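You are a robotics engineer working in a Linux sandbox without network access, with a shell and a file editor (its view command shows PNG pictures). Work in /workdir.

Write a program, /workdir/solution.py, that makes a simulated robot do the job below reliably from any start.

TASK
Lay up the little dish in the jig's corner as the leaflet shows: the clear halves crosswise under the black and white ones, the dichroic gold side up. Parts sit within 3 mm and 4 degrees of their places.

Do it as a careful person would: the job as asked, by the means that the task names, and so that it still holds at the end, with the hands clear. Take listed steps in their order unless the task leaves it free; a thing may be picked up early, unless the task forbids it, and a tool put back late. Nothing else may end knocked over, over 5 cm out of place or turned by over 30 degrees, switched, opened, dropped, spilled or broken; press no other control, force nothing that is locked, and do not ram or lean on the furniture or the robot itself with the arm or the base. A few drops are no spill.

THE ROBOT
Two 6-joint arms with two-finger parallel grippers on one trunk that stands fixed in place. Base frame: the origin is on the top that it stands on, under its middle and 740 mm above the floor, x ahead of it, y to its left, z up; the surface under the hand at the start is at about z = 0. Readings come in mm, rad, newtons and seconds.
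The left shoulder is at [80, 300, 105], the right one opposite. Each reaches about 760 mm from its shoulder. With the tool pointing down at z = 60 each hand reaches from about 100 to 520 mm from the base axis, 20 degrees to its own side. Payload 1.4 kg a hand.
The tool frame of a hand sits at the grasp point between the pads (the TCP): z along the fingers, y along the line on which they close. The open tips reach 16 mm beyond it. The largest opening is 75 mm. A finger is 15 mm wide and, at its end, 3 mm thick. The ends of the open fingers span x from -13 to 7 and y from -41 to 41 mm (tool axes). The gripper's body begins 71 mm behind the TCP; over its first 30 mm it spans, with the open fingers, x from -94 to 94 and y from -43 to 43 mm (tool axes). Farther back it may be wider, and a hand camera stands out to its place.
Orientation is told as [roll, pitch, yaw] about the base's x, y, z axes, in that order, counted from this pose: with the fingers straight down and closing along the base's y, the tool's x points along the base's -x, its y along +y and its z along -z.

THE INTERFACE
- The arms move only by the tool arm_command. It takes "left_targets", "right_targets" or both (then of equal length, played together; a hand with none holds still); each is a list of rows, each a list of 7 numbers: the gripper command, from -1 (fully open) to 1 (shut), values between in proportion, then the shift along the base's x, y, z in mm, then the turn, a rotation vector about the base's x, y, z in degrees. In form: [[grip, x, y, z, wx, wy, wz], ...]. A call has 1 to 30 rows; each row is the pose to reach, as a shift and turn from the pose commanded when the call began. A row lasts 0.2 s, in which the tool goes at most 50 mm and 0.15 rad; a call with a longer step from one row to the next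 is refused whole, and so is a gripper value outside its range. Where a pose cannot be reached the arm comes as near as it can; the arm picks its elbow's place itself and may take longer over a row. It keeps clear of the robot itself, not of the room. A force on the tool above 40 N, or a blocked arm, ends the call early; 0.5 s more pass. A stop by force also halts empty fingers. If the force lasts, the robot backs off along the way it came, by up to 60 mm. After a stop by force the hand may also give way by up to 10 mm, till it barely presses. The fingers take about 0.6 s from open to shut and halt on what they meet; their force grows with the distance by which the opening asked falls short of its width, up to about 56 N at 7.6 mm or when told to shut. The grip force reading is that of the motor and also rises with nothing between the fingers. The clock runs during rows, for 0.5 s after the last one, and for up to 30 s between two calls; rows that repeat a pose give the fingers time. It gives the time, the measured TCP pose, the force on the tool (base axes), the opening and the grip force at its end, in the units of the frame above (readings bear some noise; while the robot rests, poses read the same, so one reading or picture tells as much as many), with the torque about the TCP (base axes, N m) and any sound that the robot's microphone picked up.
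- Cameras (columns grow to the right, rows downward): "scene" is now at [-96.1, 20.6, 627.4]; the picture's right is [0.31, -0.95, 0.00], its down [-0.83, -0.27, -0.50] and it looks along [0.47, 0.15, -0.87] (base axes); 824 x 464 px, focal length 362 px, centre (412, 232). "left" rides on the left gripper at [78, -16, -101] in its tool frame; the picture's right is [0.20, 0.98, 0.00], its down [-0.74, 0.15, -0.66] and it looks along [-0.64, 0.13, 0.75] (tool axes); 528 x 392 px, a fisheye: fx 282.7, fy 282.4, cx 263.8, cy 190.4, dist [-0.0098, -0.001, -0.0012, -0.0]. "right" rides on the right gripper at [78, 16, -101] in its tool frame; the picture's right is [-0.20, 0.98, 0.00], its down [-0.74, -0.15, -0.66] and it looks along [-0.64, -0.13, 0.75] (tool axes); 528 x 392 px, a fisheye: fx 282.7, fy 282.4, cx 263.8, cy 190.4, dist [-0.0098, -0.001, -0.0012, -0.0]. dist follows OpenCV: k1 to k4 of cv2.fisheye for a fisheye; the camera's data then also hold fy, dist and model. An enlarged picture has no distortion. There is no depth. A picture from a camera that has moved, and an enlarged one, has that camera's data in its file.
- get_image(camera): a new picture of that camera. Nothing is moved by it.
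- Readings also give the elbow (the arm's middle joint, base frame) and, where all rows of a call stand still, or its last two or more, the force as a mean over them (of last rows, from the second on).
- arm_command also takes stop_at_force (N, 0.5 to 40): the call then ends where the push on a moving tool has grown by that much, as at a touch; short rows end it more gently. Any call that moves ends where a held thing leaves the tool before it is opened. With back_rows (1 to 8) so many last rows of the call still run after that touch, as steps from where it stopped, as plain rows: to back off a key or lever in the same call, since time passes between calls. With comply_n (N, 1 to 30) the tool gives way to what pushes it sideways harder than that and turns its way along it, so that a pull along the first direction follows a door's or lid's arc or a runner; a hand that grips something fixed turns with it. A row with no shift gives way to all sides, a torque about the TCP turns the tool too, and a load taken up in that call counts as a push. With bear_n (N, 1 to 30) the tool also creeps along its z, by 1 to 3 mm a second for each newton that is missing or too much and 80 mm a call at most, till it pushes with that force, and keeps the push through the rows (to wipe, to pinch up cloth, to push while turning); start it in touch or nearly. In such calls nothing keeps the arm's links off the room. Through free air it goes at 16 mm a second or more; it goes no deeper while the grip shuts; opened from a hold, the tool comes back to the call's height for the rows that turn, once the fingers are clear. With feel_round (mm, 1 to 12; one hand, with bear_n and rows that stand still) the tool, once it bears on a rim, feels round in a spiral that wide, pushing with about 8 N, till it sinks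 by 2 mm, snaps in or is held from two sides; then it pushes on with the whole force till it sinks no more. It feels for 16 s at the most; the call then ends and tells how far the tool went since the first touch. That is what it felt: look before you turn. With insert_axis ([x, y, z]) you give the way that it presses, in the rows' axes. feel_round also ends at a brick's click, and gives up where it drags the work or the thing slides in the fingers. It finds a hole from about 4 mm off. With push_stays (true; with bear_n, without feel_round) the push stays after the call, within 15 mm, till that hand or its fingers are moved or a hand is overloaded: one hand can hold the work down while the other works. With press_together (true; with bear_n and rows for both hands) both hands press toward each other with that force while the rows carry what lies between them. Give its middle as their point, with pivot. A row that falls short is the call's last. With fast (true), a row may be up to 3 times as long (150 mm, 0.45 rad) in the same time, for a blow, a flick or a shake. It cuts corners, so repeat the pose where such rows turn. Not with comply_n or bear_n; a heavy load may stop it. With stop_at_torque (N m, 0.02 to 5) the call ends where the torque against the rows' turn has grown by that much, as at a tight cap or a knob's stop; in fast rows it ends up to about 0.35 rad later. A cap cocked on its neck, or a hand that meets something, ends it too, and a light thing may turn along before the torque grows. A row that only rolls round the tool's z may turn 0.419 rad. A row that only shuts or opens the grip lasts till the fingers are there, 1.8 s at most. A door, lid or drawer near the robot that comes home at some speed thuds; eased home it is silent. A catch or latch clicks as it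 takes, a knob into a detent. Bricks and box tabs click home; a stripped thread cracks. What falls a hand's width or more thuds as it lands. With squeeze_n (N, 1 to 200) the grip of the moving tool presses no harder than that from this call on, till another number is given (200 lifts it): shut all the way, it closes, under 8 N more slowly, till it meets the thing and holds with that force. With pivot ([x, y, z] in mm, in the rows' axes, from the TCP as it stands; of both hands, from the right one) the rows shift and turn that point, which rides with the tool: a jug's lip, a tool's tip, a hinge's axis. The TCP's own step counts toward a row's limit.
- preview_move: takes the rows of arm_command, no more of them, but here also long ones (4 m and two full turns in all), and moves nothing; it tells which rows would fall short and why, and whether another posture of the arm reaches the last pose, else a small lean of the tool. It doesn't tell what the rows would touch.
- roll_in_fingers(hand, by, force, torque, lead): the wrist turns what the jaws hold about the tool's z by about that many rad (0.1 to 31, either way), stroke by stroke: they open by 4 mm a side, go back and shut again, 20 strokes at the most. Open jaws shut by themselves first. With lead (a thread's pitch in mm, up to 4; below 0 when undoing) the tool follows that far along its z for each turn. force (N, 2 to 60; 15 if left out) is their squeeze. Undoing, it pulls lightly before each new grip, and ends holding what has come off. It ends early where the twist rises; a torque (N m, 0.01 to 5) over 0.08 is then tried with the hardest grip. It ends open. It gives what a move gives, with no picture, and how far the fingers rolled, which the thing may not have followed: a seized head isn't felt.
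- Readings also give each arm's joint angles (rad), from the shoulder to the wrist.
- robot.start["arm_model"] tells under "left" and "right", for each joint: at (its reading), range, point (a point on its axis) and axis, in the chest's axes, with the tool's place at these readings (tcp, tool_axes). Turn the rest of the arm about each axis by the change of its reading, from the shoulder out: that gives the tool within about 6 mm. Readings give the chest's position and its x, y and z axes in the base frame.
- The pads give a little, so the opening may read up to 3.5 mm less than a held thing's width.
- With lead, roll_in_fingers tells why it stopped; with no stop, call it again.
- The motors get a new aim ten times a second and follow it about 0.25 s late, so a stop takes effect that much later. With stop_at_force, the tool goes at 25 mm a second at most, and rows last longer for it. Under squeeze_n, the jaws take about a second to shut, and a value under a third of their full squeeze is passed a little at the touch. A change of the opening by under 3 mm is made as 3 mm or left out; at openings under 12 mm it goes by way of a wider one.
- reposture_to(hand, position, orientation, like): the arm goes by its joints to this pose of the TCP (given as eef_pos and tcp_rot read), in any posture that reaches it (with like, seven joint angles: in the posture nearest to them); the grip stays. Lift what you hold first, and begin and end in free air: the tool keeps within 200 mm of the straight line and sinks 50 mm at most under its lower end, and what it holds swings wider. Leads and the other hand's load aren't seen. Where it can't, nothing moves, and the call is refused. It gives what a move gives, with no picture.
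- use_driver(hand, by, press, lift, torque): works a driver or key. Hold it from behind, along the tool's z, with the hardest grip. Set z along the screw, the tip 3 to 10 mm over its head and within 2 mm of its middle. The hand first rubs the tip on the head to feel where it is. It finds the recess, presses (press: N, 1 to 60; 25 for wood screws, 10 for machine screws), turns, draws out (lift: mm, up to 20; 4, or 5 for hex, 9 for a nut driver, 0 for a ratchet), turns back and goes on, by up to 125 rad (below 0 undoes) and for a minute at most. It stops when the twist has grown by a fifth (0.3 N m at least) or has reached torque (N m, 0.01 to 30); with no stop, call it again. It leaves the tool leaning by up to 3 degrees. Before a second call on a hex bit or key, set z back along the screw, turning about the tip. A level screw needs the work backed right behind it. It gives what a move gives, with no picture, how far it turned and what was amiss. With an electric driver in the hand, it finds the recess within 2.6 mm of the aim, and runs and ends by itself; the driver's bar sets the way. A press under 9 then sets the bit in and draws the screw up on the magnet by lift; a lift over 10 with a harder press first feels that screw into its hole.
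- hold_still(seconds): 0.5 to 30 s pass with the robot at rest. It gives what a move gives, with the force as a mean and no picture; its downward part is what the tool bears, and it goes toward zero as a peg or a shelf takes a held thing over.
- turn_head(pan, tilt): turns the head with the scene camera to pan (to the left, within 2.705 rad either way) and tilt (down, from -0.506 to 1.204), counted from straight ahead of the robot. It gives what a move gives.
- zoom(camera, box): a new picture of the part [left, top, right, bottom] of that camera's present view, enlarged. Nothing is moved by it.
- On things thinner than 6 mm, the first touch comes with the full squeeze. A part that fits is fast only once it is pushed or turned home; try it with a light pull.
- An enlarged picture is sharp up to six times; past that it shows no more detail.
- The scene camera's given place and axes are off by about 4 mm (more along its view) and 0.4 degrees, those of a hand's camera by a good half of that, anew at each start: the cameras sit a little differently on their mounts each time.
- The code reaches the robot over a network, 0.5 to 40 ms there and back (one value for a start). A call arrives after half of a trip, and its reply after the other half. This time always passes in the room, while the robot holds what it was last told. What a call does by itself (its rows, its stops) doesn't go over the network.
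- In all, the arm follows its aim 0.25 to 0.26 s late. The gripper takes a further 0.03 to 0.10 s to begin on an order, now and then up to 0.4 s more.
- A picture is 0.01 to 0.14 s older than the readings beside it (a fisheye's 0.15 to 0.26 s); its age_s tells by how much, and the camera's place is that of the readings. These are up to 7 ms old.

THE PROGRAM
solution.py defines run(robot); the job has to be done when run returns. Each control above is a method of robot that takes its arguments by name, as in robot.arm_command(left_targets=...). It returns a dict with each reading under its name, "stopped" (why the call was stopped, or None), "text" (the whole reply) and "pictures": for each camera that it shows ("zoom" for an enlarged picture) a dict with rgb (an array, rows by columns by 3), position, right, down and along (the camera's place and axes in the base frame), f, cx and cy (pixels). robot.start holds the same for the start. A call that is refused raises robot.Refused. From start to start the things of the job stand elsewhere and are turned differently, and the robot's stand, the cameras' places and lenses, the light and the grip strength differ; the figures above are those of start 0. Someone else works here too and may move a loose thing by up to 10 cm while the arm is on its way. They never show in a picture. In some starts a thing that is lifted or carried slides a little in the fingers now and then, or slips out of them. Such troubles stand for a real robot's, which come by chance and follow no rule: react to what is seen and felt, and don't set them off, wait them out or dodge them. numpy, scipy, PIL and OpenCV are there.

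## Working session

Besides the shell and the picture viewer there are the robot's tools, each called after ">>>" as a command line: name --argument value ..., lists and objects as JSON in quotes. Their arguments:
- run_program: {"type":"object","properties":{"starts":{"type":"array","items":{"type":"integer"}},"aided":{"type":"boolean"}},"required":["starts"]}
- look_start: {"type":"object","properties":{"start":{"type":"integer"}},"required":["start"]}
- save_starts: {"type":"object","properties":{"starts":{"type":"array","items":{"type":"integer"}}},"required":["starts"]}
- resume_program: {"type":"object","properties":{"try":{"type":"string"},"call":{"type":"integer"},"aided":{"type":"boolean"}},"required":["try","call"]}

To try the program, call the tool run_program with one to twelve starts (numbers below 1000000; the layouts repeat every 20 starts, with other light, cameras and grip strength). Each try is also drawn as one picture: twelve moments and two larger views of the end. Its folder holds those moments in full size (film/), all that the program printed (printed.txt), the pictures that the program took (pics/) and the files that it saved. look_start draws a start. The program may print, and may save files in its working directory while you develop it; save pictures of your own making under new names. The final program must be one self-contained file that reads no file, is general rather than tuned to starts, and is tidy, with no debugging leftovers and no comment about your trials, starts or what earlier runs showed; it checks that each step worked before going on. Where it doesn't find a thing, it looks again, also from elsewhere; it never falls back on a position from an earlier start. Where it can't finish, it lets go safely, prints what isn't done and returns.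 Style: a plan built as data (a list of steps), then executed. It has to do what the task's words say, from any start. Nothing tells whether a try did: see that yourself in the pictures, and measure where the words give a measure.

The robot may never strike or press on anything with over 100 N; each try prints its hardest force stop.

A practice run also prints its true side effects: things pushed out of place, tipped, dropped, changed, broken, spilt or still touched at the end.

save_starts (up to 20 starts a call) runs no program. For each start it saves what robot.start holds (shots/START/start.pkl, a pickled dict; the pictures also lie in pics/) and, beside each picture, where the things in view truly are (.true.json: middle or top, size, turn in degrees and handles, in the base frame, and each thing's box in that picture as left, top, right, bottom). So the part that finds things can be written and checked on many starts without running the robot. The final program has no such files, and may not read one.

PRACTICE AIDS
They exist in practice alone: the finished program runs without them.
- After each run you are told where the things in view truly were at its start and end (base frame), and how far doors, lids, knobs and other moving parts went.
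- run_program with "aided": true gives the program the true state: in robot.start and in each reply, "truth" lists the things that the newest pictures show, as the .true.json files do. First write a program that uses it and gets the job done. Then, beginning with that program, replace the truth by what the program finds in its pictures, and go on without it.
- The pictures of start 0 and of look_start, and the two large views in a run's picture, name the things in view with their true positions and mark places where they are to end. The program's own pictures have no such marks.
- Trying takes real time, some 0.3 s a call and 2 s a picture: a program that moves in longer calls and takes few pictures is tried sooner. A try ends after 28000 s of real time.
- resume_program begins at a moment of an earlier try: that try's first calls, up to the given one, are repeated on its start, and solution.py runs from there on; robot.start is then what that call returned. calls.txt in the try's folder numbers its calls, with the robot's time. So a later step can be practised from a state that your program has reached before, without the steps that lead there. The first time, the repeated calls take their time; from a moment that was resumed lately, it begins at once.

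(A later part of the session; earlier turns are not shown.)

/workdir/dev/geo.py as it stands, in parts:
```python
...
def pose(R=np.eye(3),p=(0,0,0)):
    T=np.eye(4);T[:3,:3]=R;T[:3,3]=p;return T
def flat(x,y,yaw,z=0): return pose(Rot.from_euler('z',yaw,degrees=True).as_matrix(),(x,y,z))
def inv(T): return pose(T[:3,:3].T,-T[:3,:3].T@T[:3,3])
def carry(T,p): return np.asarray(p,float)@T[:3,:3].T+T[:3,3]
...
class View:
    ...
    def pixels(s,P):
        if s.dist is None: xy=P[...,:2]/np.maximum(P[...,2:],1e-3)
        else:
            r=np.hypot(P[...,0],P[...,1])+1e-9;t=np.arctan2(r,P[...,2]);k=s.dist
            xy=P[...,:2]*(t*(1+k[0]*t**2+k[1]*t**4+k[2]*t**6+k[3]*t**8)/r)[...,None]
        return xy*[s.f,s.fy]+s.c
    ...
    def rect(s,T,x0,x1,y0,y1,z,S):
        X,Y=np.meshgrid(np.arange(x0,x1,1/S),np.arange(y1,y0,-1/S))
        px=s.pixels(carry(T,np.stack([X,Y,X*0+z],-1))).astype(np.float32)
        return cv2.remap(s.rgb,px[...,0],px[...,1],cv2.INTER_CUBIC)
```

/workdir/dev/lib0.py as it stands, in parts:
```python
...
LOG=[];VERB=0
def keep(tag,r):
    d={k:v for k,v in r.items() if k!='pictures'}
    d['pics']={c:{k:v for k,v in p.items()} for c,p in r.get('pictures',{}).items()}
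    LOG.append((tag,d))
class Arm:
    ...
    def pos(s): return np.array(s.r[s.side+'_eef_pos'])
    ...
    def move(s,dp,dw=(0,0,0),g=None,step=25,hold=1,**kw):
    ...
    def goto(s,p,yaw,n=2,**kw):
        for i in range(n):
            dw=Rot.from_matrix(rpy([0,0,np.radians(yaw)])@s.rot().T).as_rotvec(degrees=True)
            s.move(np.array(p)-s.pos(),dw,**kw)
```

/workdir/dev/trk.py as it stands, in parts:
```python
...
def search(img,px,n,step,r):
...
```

View /workdir/dev/a.png

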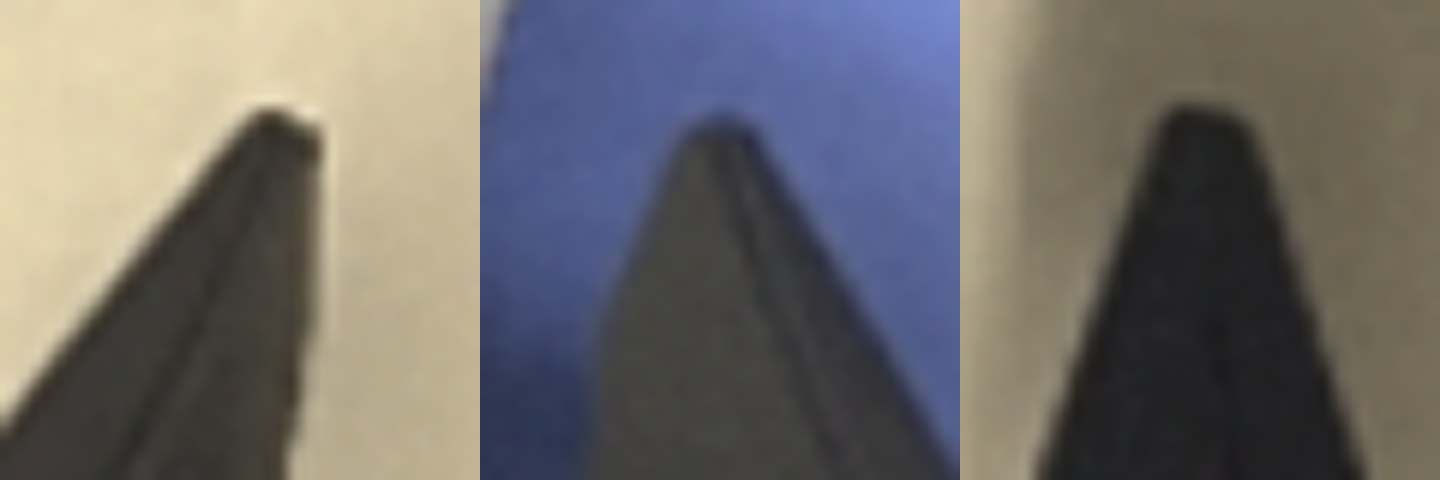

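```bash
cd /workdir; cat > dev/t5.py <<'E'
import sys;sys.path.insert(0,'dev')
from trk import *
import pickle,json,time
np.set_printoptions(suppress=True,precision=1,linewidth=170)
def blueness(c): return (c[...,2]-(c[...,0]+c[...,1])/2)/(c.sum(-1)+30)
S=.5;X0,X1,Y0,Y1=0,700,-800,800
def feats(v):
    im=v.rect(inv(v.pose),X0,X1,Y0,Y1,11,S);b=blueness(im);seen=im.sum(2)>5
    blue=np.clip((b-.04)/.06,0,1)*seen;warm=np.clip((-b-.035)/.04,0,1)*seen
    ref=np.median(im[blue>.9].sum(1))
    dark=(1-blue)*(1-warm)*seen*np.clip((.95-im.sum(2)/ref)/.15,0,1)
    light=(1-blue)*seen*np.clip((im.sum(2)/ref-.95)/.2,0,1)
    return im,[blue,warm,dark,light]
def templ(kind,yaw):
    n=int(160*S);g=np.arange(-n,n+1)/S;X,Y=np.meshgrid(g,-g);c,s=np.cos(np.radians(yaw)),np.sin(np.radians(yaw))
    x,y=c*X+s*Y,-s*X+c*Y
    a,b=(83.5,83.5) if kind=='jig' else (135,62)
    d=np.maximum(abs(x)-a,abs(y)-b);N=lambda m:m/m.sum()
    out=N((d>3)&(d<12));ins=N(d<-1)
    if kind=='jig': return [out-ins*2,N((d<0)&(x>-57)&(y<57))*.5-N((d<0)&((x<-60)|(y>60)))*.3,0*ins,ins*.5]
    return [out*.7-ins*2,N((d<0)&(d>-5))-ins*.5,N(d<-6)*.7,0*ins]
R={}
for i in range(20):
    s=pickle.load(open(f'shots/{i}/start.pkl','rb'));v=View(s['pictures']['scene']);im,F=feats(v);t=time.time()
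    tr={t['name']:t for t in json.load(open(f'shots/{i}/pics/000_scene.true.json'))['things']}
    found=[]
    for kind,yaws in (('jig',range(-180,180,5)),('rest',range(-180,0,4))):
        sc=np.array([sum(cv2.filter2D(f.astype(np.float32),-1,k.astype(np.float32),borderType=0) for f,k in zip(F,templ(kind,y)) if k.any()) for y in yaws])
        for rep in range(2 if kind=='jig' else 3):
            k,r,c=np.unravel_index(sc.argmax(),sc.shape);found.append(np.array([X0+c/S,Y1-r/S,yaws[k],sc.max()*100]));sc[:,max(0,r-50):r+50,max(0,c-50):c+50]=-9
    print(i,*found,tr['ribbed sheet rest']['centre'][:2],tr['ribbed offcut rest']['centre'][:2])
    R[i]=(found[0],tr['ribbed sheet rest'],tr['ribbed offcut rest'])
pickle.dump(R,open('dev/layouts.pkl','wb'))
print(time.time()-t)
for i,(j,a,b) in R.items():
    J=flat(*j[:3]);A=flat(*a['centre'][:2],a['yaw']);B=flat(*b['centre'][:2],b['yaw'])
    P=np.vstack([carry(A,[[-90,0,0],[90,0,0]]),carry(J,[[-34,45,0],[16,34,0],[-34,-30,0],[16,-16,0]]),carry(B,[[-100,0,0],[-18,30,0],[52,30,0],[108,30,0],[108,-30,0]])])
    print(i,'L',np.hypot(P[:,0]-60,P[:,1]-300).astype(int),'R',np.hypot(P[:,0]-60,P[:,1]+300).astype(int))
E
python3 dev/t5.py
```

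```text
0 [328.  190.  -90.  177.1] [ 354.   522.  -175.    80.4] [218.  -74.  -64.  167.5] [340.  466.  -88.  114.9] [ 570.  570. -152.   93.] [345.0, 473.0] [222.0, -73.0]
1 [336.   44.  -90.  178.2] [ 554.  -112.    70.    90.8] [332.  288.  -84.  170.9] [ 324.  -260.   -64.   159.9] [ 540.   596.  -148.    94.7] [327.0, 287.0] [322.0, -263.0]
2 [326.   -4.  -90.  179.5] [534.  154.  -85.   85.1] [ 230.  -252.   -84.   157.7] [312.  298.  -64.  149.2] [ 522.  -590.   -32.    94.5] [318.0, 295.0] [235.0, -256.0]
3 [330.  188.  -90.  171.8] [590.  146.   95.   85.8] [220.  -30.  -64.  172.3] [316.  498.  -76.  108.8] [ 518.   622.  -136.    89.7] [318.0, 505.0] [220.0, -29.0]
4 [330.   96.  -90.  170.3] [562.   52.  100.   82.2] [210.  -96.  -64.  169.2] [ 272.  388. -100.  129.] [ 568.   618.  -148.    93.2] [272.0, 385.0] [211.0, -100.0]
5 [334.  -10.  -90.  160.1] [606.  -64.   90.   81.8] [374.  232.  -88.  172.4] [ 242.  -294.  -116.   110.1] [ 152. -740. -180.   95.] [374.0, 231.0] [243.0, -290.0]
6 [286.  50. -90. 175.] [520.   36.   90.   91.6] [ 330.  -242.   -72.   159.5] [248.  312.  -88.  146.9] [ 322.  -736.  -180.   106.7] [243.0, 303.0] [323.0, -248.0]
7 [ 340.  -210.   -90.   167.2] [ 556.  -290.    75.    80.3] [ 192.  -72. -116.  188.] [ 300.  -534.  -108.    99.8] [562.  502.  -28.   76.1] [186.0, -72.0] [291.0, -532.0]
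8 [330.   44.  -90.  169.9] [560.   32.   85.   92.5] [390.  290.  -88.  174.7] [ 358.  -252.   -76.   146.5] [ 394.  -734.  -180.   101.4] [393.0, 289.0] [360.0, -255.0]
9 [324.   38.  -90.  176.5] [ 548.  -176.    75.    79.7] [ 246.  -234.   -60.   168.4] [284.  316.  -60.  136.9] [ 554.   574.  -152.    93.5] [294.0, 321.0] [252.0, -234.0]
10 [322.  202.  -90.  162.3] [562.   90.   90.   86.8] [ 182.   -76.  -116.   156.5] [364. 456. -92. 111.] [ 562.   620.  -148.    96.6] [375.0, 447.0] [188.0, -90.0]
11 [332.  186.  -90.  176.4] [582.   20.   90.   92.6] [274.  -86.  -92.  180.1] [240. 448. -92. 115.] [ 528.   654.  -136.    90.6] [239.0, 456.0] [277.0, -79.0]
12 [332.   -4.  -90.  181.2] [512. 120. -75.  95.] [ 246.   270.  -108.   187.2] [ 316.  -312.   -92.   121.4] [ 544.   622.  -148.    92.6] [246.0, 270.0] [316.0, -315.0]
13 [ 326.  -210.   -90.   182.7] [ 570.  -180.  -100.    95.4] [ 198.    -2.  -104.   202.7] [ 314.  -474.   -80.   149.1] [ 296.  -372.   -80.    59.7] [202.0, 0.0] [320.0, -475.0]
14 [290.   46.  -90.  164.9] [520.   -4.   90.   83.1] [ 278.   306.  -116.   157.9] [ 252.  -274.   -60.   136.8] [ 306.  -732.  -180.   107.1] [271.0, 302.0] [242.0, -279.0]
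15 [330.  -10.  -90.  180.7] [510.  132.  -80.   84.6] [ 256.   258.  -116.   187.3] [ 216.  -258.  -100.   138.3] [ 568.  -612.   -32.    90.5] [258.0, 259.0] [218.0, -256.0]
16 [ 344.  -210.   -90.   152.9] [ 568.  -194.   -10.    99.3] [ 190.    12.  -104.   157.4] [ 308.  -508.   -80.   100.5] [ 324.  -608.   -80.    55.6] [186.0, 12.0] [301.0, -507.0]
17 [332.  144.  -90.  167.4] [624.   40.   95.   90.8] [ 244.  -142.  -100.   173.7] [370.  436.  -72.  106.2] [ 568.   582.  -152.    90.2] [372.0, 432.0] [244.0, -141.0]
18 [334.   40.  -90.  177.7] [592.  -2.  85.  90.] [ 378.  -220.  -108.   160.3] [296.  296.  -64.  153.9] [ 546.  -612.   -32.    92.3] [296.0, 298.0] [377.0, -217.0]
19 [338.  142.  -90.  147.4] [252.  368.  -20.   81.5] [ 202.  -108.   -80.   142.2] [ 288.   412.  -108.    92.6] [ 546.   648.  -136.    91.5] [281.0, 411.0] [197.0, -108.0]
7.108196496963501
0 L [384 301 322 327 249 281 307 387 457 513 517] R [907 742 610 562 575 536 335 313 288 280 220]
1 L [268 294 390 412 331 376 520 604 674 730 729] R [723 569 495 451 450 418 255 289 310 336 288]
2 L [228 311 411 438 358 406 485 572 640 694 684] R [708 596 453 410 405 375 218 213 210 224 170]
3 L [378 300 324 329 252 284 265 349 418 474 474] R [924 768 609 561 574 536 379 349 316 299 241]
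4 L [285 197 357 375 294 336 327 408 478 534 537] R [806 628 533 486 492 457 311 285 258 249 189]
5 L [311 354 421 448 368 415 547 625 676 719 684] R [694 543 454 412 405 376 246 218 194 192 133]
6 L [199 208 346 371 291 338 508 594 663 718 712] R [714 547 469 423 431 394 273 296 308 329 276]
7 L [337 459 576 612 537 588 783 866 923 970 939] R [350 170 347 322 279 274 297 347 378 410 365]
8 L [340 349 385 407 326 372 533 620 688 742 731] R [755 600 492 447 447 414 306 331 343 362 308]
9 L [213 284 384 407 326 372 469 545 614 670 679] R [724 610 483 438 439 406 208 230 246 272 224]
10 L [397 315 313 317 240 271 344 419 469 512 478] R [895 726 617 569 584 544 345 268 200 147 136]
11 L [306 186 326 332 254 287 355 438 496 545 519] R [865 688 609 560 573 535 389 343 297 267 215]
12 L [220 195 416 442 362 409 578 664 726 776 753] R [689 509 457 414 409 379 276 287 290 305 249]
13 L [267 406 568 605 531 582 718 804 873 928 920] R [420 244 334 308 266 260 254 324 371 413 379]
14 L [264 187 352 377 297 344 508 584 653 709 718] R [727 548 469 422 429 393 173 206 233 266 224]
15 L [242 198 418 445 365 413 489 575 637 688 667] R [682 503 451 409 403 373 224 198 179 183 125]
16 L [248 390 578 614 539 590 743 828 898 953 946] R [425 247 351 326 282 278 249 325 376 422 391]
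17 L [360 339 339 351 271 308 396 479 537 586 560] R [867 728 573 526 535 498 326 276 229 202 148]
18 L [213 286 390 413 332 377 543 617 663 704 664] R [707 584 491 447 446 414 388 362 332 317 258]
19 L [317 194 345 357 277 314 331 417 486 541 535] R [834 654 575 528 536 500 312 270 230 210 152]
```

```bash
cd /workdir; cat > dev/t6.py <<'E'
import sys;sys.path.insert(0,'dev')
from trk import *
import pickle,json,time
np.set_printoptions(suppress=True,precision=2,linewidth=170)
R0=np.diag([-1.,1,-1])
def tcp(r,s): return pose(Rot.from_euler('xyz',r[s+'_tcp_rot']).as_matrix()@R0,r[s+'_eef_pos'])
rows=[]
for side in ('left','right'):
    ms=[];acc=0;ims=[]
    for i in range(20):
        s=pickle.load(open(f'shots/{i}/start.pkl','rb'));v=View(s['pictures'][side]);m=inv(tcp(s,side))@v.pose
        ms.append(np.r_[m[:3,3],Rot.from_matrix(m[:3,:3]).as_rotvec(degrees=True)])
        if i<5:
            im=v.rgb[110:230,150:380,::-1].astype(np.uint8);im=cv2.resize(cv2.convertScaleAbs(im,alpha=1.6),None,fx=1.5,fy=1.5,interpolation=cv2.INTER_CUBIC)
            for y in (-38.5,38.5):
                for x in (0,-6):
                    p=(v.pixels(carry(inv(m),[x,y,16]))-[150,110]+.5)*1.5;cv2.circle(im,tuple(int(a) for a in p),1,(0,0,255) if x==0 else (0,255,0),-1)
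            ims.append(im)
    ms=np.array(ms);print(side,ms.mean(0),ms.std(0));rows.append(np.hstack(ims))
cv2.imwrite('dev/a.png',np.vstack(rows))
E
python3 dev/t6.py
```

```text
left [  78.24  -16.22 -100.87  -34.32  -27.97   74.7 ] [0.38 0.22 0.17 0.05 0.06 0.06]
right [  78.22   16.23 -100.62  -29.46  -36.24   96.83] [0.3  0.32 0.13 0.05 0.06 0.07]
```

View /workdir/dev/a.png

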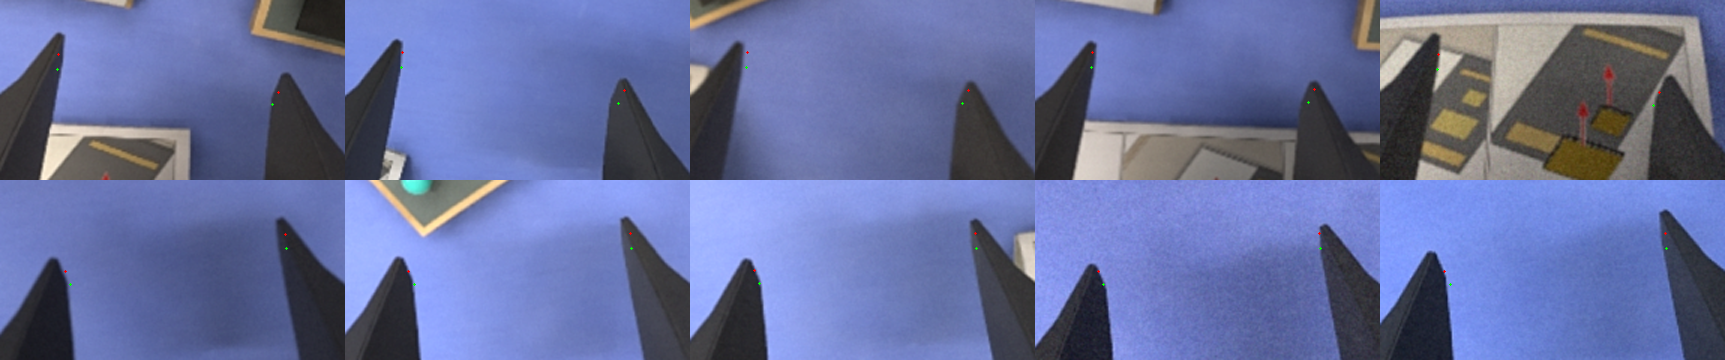

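```bash
cd /workdir; cat > dev/t7.py <<'E'
import sys;sys.path.insert(0,'dev')
from trk import *
import pickle,json,time
np.set_printoptions(suppress=True,precision=2,linewidth=170)
MOUNT={'left':pose(Rot.from_rotvec([-34.32,-27.97,74.7],degrees=True).as_matrix(),[78.2,-16.2,-100.8]),'right':pose(Rot.from_rotvec([-29.46,-36.24,96.83],degrees=True).as_matrix(),[78.2,16.2,-100.8])}
def verts(x,sg,op):
    a,t0,b1,b2,t1,a2=x
    return np.array([(xx,sg*(op/2+yy),z) for z,xs,t in ((16,(-a2,a),t0),(-2,(-b1,b2),t1)) for xx in xs for yy in (0,t)])
def hull_samples(v,T,x,op):
    out=[]
    for sg in (-1,1):
        V=verts(x,sg,op);px=v.pixels(carry(T,V));allp=px if op>5 else np.vstack([px,v.pixels(carry(T,verts(x,-sg,op)))])
        h=cv2.convexHull(allp.astype(np.float32),returnPoints=False).ravel()
        for i,j in zip(h,np.roll(h,-1)):
            if i>=8 or j>=8 or (i>=4 and j>=4): continue
            d=px[j]-px[i];n=np.array([d[1],-d[0]])/np.linalg.norm(d)
            if n@(px[i]-allp.mean(0))<0:n=-n
            for t in (np.linspace(.35,.65,4) if i<4 and j<4 else np.linspace(.1,.8,12) if i<4 else np.linspace(.2,.9,12)): out.append((sg,i,j,t,*n))
    return np.array(out)
def pts(S,x,op):
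    V={sg:verts(x,sg,op) for sg in (-1,1)}
    return np.array([V[s[0]][int(s[1])]*(1-s[3])+V[s[0]][int(s[2])]*s[3] for s in S])
data=[]
for side in ('left','right'):
    for i in range(20):
        s=pickle.load(open(f'shots/{i}/start.pkl','rb'));data.append((View(s['pictures'][side]),side,75,(side,i)))
L=dict(pickle.load(open('runs/004_start15/log.pkl','rb')))
for t,op in (('b_zoom',75),('c_zoom',75),('d_zoom',0),('d_img',0),('c_img',75),('a_zoom',75)): data.append((View(list(L[t]['pics'].values())[0]),'left',op,('left',15)))
keys=sorted({d[3] for d in data});off={k:np.zeros(3) for k in keys};x=np.array([3,2,9,9,6,3.])
for r in (14,10,6,3,2,2):
    obs=[]
    for v,side,op,k in data:
        T=inv(MOUNT[side])@pose(p=off[k]);S=hull_samples(v,T,x,op);px=v.pixels(carry(T,pts(S,x,op)));n=S[:,4:]
        q,ok=search(cv2.GaussianBlur(v.rgb[...,2],(0,0),.6),px,n,np.full(len(px),100),r);obs.append((S[ok],q[ok],n[ok]))
    def one(d,o,x,of): return ((d[0].pixels(carry(inv(MOUNT[d[1]]),pts(o[0],x,d[2])+of))-o[1])*o[2]).sum(1)
    from scipy.sparse import lil_matrix
    def res(y): return np.concatenate([one(d,o,y[:6],y[6+3*keys.index(d[3]):][:3])/(r/8) for d,o in zip(data,obs)]+[y[6:]/2,(y[:6]-[3,2,9,9,6,3])/[3,1,3,3,3,1]])
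    y=np.r_[x,np.concatenate([off[k] for k in keys])];N=len(res(y));sp=lil_matrix((N,len(y)));a=0;sp[:,:6]=1
    for d,o in zip(data,obs): j=6+3*keys.index(d[3]);sp[a:a+len(o[0]),j:j+3]=1;a+=len(o[0])
    for j in range(len(y)-6): sp[a+j,6+j]=1
    s=least_squares(res,y,loss='soft_l1',jac_sparsity=sp,max_nfev=12);x=s.x[:6];off={k:s.x[6+3*i:][:3] for i,k in enumerate(keys)}
    O=np.array(list(off.values()));print(x,np.median(abs(s.fun))*r/8,O[:20].mean(0),O[20:].mean(0),O.std(0))
print(off[('left',15)],off[('right',15)],np.abs(O).max(0))
ims=[]
for d,o in list(zip(data,obs))[-6:-3]:
    v=d[0];im=cv2.resize(cv2.convertScaleAbs(v.rgb[260:400,110:400,::-1],alpha=1.5),None,fx=4,fy=4,interpolation=cv2.INTER_CUBIC)
    for p in v.pixels(carry(inv(MOUNT[d[1]]),pts(o[0],x,d[2])+off[d[3]])): cv2.circle(im,tuple(int(a) for a in (p-[110,260]+.5)*4),1,(0,0,255),-1)
    ims.append(im)
cv2.imwrite('dev/a.png',np.vstack(ims[1:]))
E
time python3 dev/t7.py
```

```text
[ 6.14  2.48 16.73  7.87  5.54  3.08] 0.3912284214763331 [-0.62 -0.99 -0.52] [ 0.59 -0.04 -1.64] [1.79 1.64 2.52]
[ 6.61  2.7  19.94  8.19  4.69  4.11] 0.13915753666924693 [-0.78 -0.92 -0.67] [ 0.58  0.1  -1.96] [1.93 1.65 2.56]
[ 6.64  2.73 20.22  8.03  4.88  4.27] 0.11804779238992746 [-0.81 -0.92 -0.66] [ 0.58  0.11 -2.04] [1.94 1.67 2.65]
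[ 6.62  2.76 20.19  7.77  5.09  4.27] 0.09488536221280086 [-0.82 -0.91 -0.64] [ 0.57  0.08 -2.  ] [1.94 1.65 2.61]
[ 6.59  2.8  20.21  7.55  5.27  4.26] 0.08180914789298625 [-0.81 -0.9  -0.61] [ 0.56  0.07 -1.96] [1.94 1.64 2.6 ]
[ 6.61  2.8  20.2   7.37  5.41  4.26] 0.07898890651370119 [-0.82 -0.89 -0.63] [ 0.55  0.06 -1.97] [1.94 1.64 2.6 ]
[-0.63 -1.38 -6.06] [-0.97 -1.16 -1.15] [4.66 5.21 9.33]
real	0m6.856s
user	0m6.387s
sys	0m0.308s
```

View /workdir/dev/a.png

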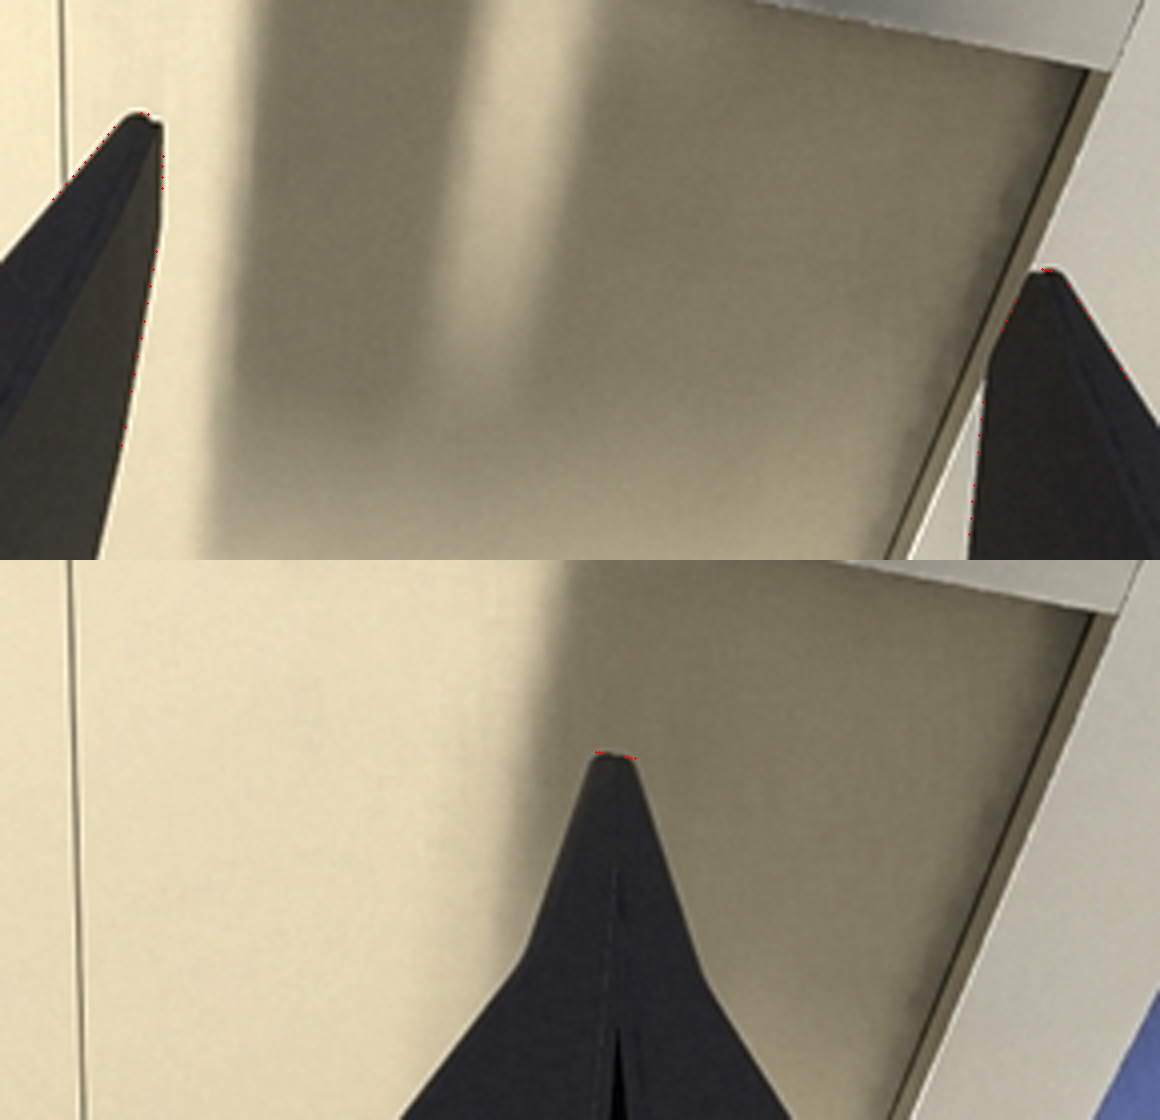

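```bash
cd /workdir; cat dev/lib0.py > solution.py; cat >> solution.py <<'E'
def run(robot):
    rng=np.random.default_rng(1)
    keep('start',robot.start)
    def shot(A,tag,pic=True):
        r=dict(robot.get_image(camera=A.side)) if pic else {}
        r.update({k:v for k,v in A.r.items() if k not in('pictures','truth')});r['cmd']=(A.p.copy(),A.R.copy());keep(tag,r)
    def sz(tag,p,w):
        c=robot.start['pictures']['scene'];d=np.array(p)-c['position']
        x=c['cx']+c['f']*(d@c['right'])/(d@c['along']);y=c['cy']+c['f']*(d@c['down'])/(d@c['along'])
        r=robot.zoom(camera='scene',box=[int(max(0,x-w)),int(max(0,y-w*.56)),int(min(823,x+w)),int(min(463,y+w*.56))]);keep(tag,r)
    for side,sg in (('left',1),('right',-1)):
        A=Arm(robot,side)
        A.goto([300,200*sg,120],0,n=1)
        A.goto([315,-20,75],-80*sg,n=1);shot(A,side+'0')
        c=A.p.copy();Rc=A.R.copy()
        for k in range(1,46):
            amp=[6,3,1.5][k%3]
            d=np.clip(A.p-c+rng.normal(0,amp,3),-10,10)+c-A.p
            w=rng.normal(0,amp*.15,3)-.2*Rot.from_matrix(A.R@Rc.T).as_rotvec(degrees=True)
            A.move(d,w,hold=1);shot(A,f'{side}{k}')
        A.goto([315,-20,50],-80*sg,n=2)
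        for g in (-.5,0,.5,.8,1,-1):
            A.move([0,0,0],g=g,hold=3);shot(A,f'{side}g{g}')
        A.move([0,0,0],g=.5,hold=3)
        for k in range(22):
            A.move([0,0,-1.5]);shot(A,f'{side}t{k}')
            if A.pos()[2]-A.p[2]>7:break
        sz(side+'side',A.pos(),68)
        A.move([0,0,60])
        A.goto([250,300*sg,120],0,n=1)
    pickle.dump(LOG,open('log.pkl','wb'))
E
```

```text
(no output)
```

>>> run_program --starts '[15,2]'

```text
start 15: the program ran to its end; ended at 160 s after 290 calls; force stops 0; side effects: none; picture: runs/006_start15/film.png
truly, at the start (base frame, mm): clear glass half middle [299.0, 339.0, 21.0], turned -117.0 degrees; clear glass half middle [258.0, 259.0, 21.0], turned -117.0 degrees; black glass half middle [218.0, 179.0, 21.0], turned -117.0 degrees; white glass half middle [234.0, -157.0, 21.0], turned -99.0 degrees; broad dichroic bar middle [250.0, -243.0, 21.0], turned -99.0 degrees; slim dichroic bar middle [191.0, -234.0, 21.0], turned -99.0 degrees; dichroic oblong middle [239.0, -312.0, 21.0], turned -99.0 degrees; little dichroic square middle [180.0, -303.0, 21.0], turned -99.0 degrees; turquoise frit pebble middle [231.0, -368.0, 23.0], turned -99.0 degrees; ribbed sheet rest middle [258.0, 259.0, 10.0], turned -117.0 degrees; ribbed offcut rest middle [218.0, -256.0, 10.0], turned -99.0 degrees; sealed aqua frit jar middle [630.0, -420.0, 48.0], turned -102.0 degrees; lay-up leaflet middle [545.0, -4.0, 133.0], turned -85.0 degrees; sealed ivory frit jar middle [660.0, -520.0, 48.0], turned -82.0 degrees
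truly, at the end (base frame, mm): clear glass half middle [299.0, 339.0, 21.0], turned -117.0 degrees; clear glass half middle [258.0, 259.0, 21.0], turned -117.0 degrees; black glass half middle [218.0, 179.0, 21.0], turned -117.0 degrees; white glass half middle [234.0, -157.0, 21.0], turned -99.0 degrees; broad dichroic bar middle [250.0, -243.0, 21.0], turned -99.0 degrees; slim dichroic bar middle [191.0, -234.0, 21.0], turned -99.0 degrees; dichroic oblong middle [239.0, -312.0, 21.0], turned -99.0 degrees; little dichroic square middle [180.0, -303.0, 21.0], turned -99.0 degrees; turquoise frit pebble middle [231.0, -368.0, 23.0], turned -99.0 degrees; turquoise frit pebble middle [171.0, -358.0, 23.0], turned -99.0 degrees; ribbed sheet rest middle [258.0, 259.0, 10.0], turned -117.0 degrees; ribbed offcut rest middle [218.0, -256.0, 10.0], turned -99.0 degrees; sealed aqua frit jar middle [630.0, -420.0, 48.0], turned -102.0 degrees; lay-up leaflet middle [545.0, -4.0, 133.0], turned -85.0 degrees

start 2: the program ran to its end; ended at 169 s after 290 calls; force stops 0; side effects: none; picture: runs/006_start2/film.png
truly, at the start (base frame, mm): clear glass half middle [275.0, 374.0, 21.0], turned -62.0 degrees; clear glass half middle [318.0, 295.0, 21.0], turned -62.0 degrees; black glass half middle [360.0, 215.0, 21.0], turned -62.0 degrees; white glass half middle [225.0, -157.0, 21.0], turned -84.0 degrees; broad dichroic bar middle [263.0, -235.0, 21.0], turned -84.0 degrees; slim dichroic bar middle [204.0, -242.0, 21.0], turned -84.0 degrees; dichroic oblong middle [271.0, -305.0, 21.0], turned -84.0 degrees; little dichroic square middle [211.0, -311.0, 21.0], turned -84.0 degrees; turquoise frit pebble middle [277.0, -360.0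, 23.0], turned -84.0 degrees; turquoise frit pebble middle [217.0, -367.0, 23.0], turned -84.0 degrees; ribbed sheet rest middle [318.0, 295.0, 10.0], turned -62.0 degrees; ribbed offcut rest middle [235.0, -256.0, 10.0], turned -84.0 degrees; sealed aqua frit jar middle [630.0, -420.0, 48.0], turned -102.0 degrees; lay-up leaflet middle [561.0, 3.0, 133.0], turned -90.0 degrees; sealed ivory frit jar middle [660.0, -520.0, 48.0], turned -82.0 degrees
truly, at the end (base frame, mm): clear glass half middle [275.0, 374.0, 21.0], turned -62.0 degrees; clear glass half middle [318.0, 295.0, 21.0], turned -62.0 degrees; black glass half middle [360.0, 215.0, 21.0], turned -62.0 degrees; white glass half middle [225.0, -157.0, 21.0], turned -84.0 degrees; broad dichroic bar middle [263.0, -235.0, 21.0], turned -84.0 degrees; slim dichroic bar middle [204.0, -242.0, 21.0], turned -84.0 degrees; dichroic oblong middle [271.0, -305.0, 21.0], turned -84.0 degrees; little dichroic square middle [211.0, -311.0, 21.0], turned -84.0 degrees; turquoise frit pebble middle [277.0, -360.0, 23.0], turned -84.0 degrees; turquoise frit pebble middle [217.0, -367.0, 23.0], turned -84.0 degrees; ribbed offcut rest middle [235.0, -256.0, 10.0], turned -84.0 degrees; ribbed sheet rest middle [318.0, 295.0, 10.0], turned -62.0 degrees; sealed aqua frit jar middle [630.0, -420.0, 48.0], turned -102.0 degrees; lay-up leaflet middle [561.0, 3.0, 133.0], turned -90.0 degrees
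```

```bash
cd /workdir; ls -d runs/*
```

```text
runs/002_start15
runs/003_start15
runs/004_start15
runs/005_start15
runs/006_start15
runs/006_start2
```

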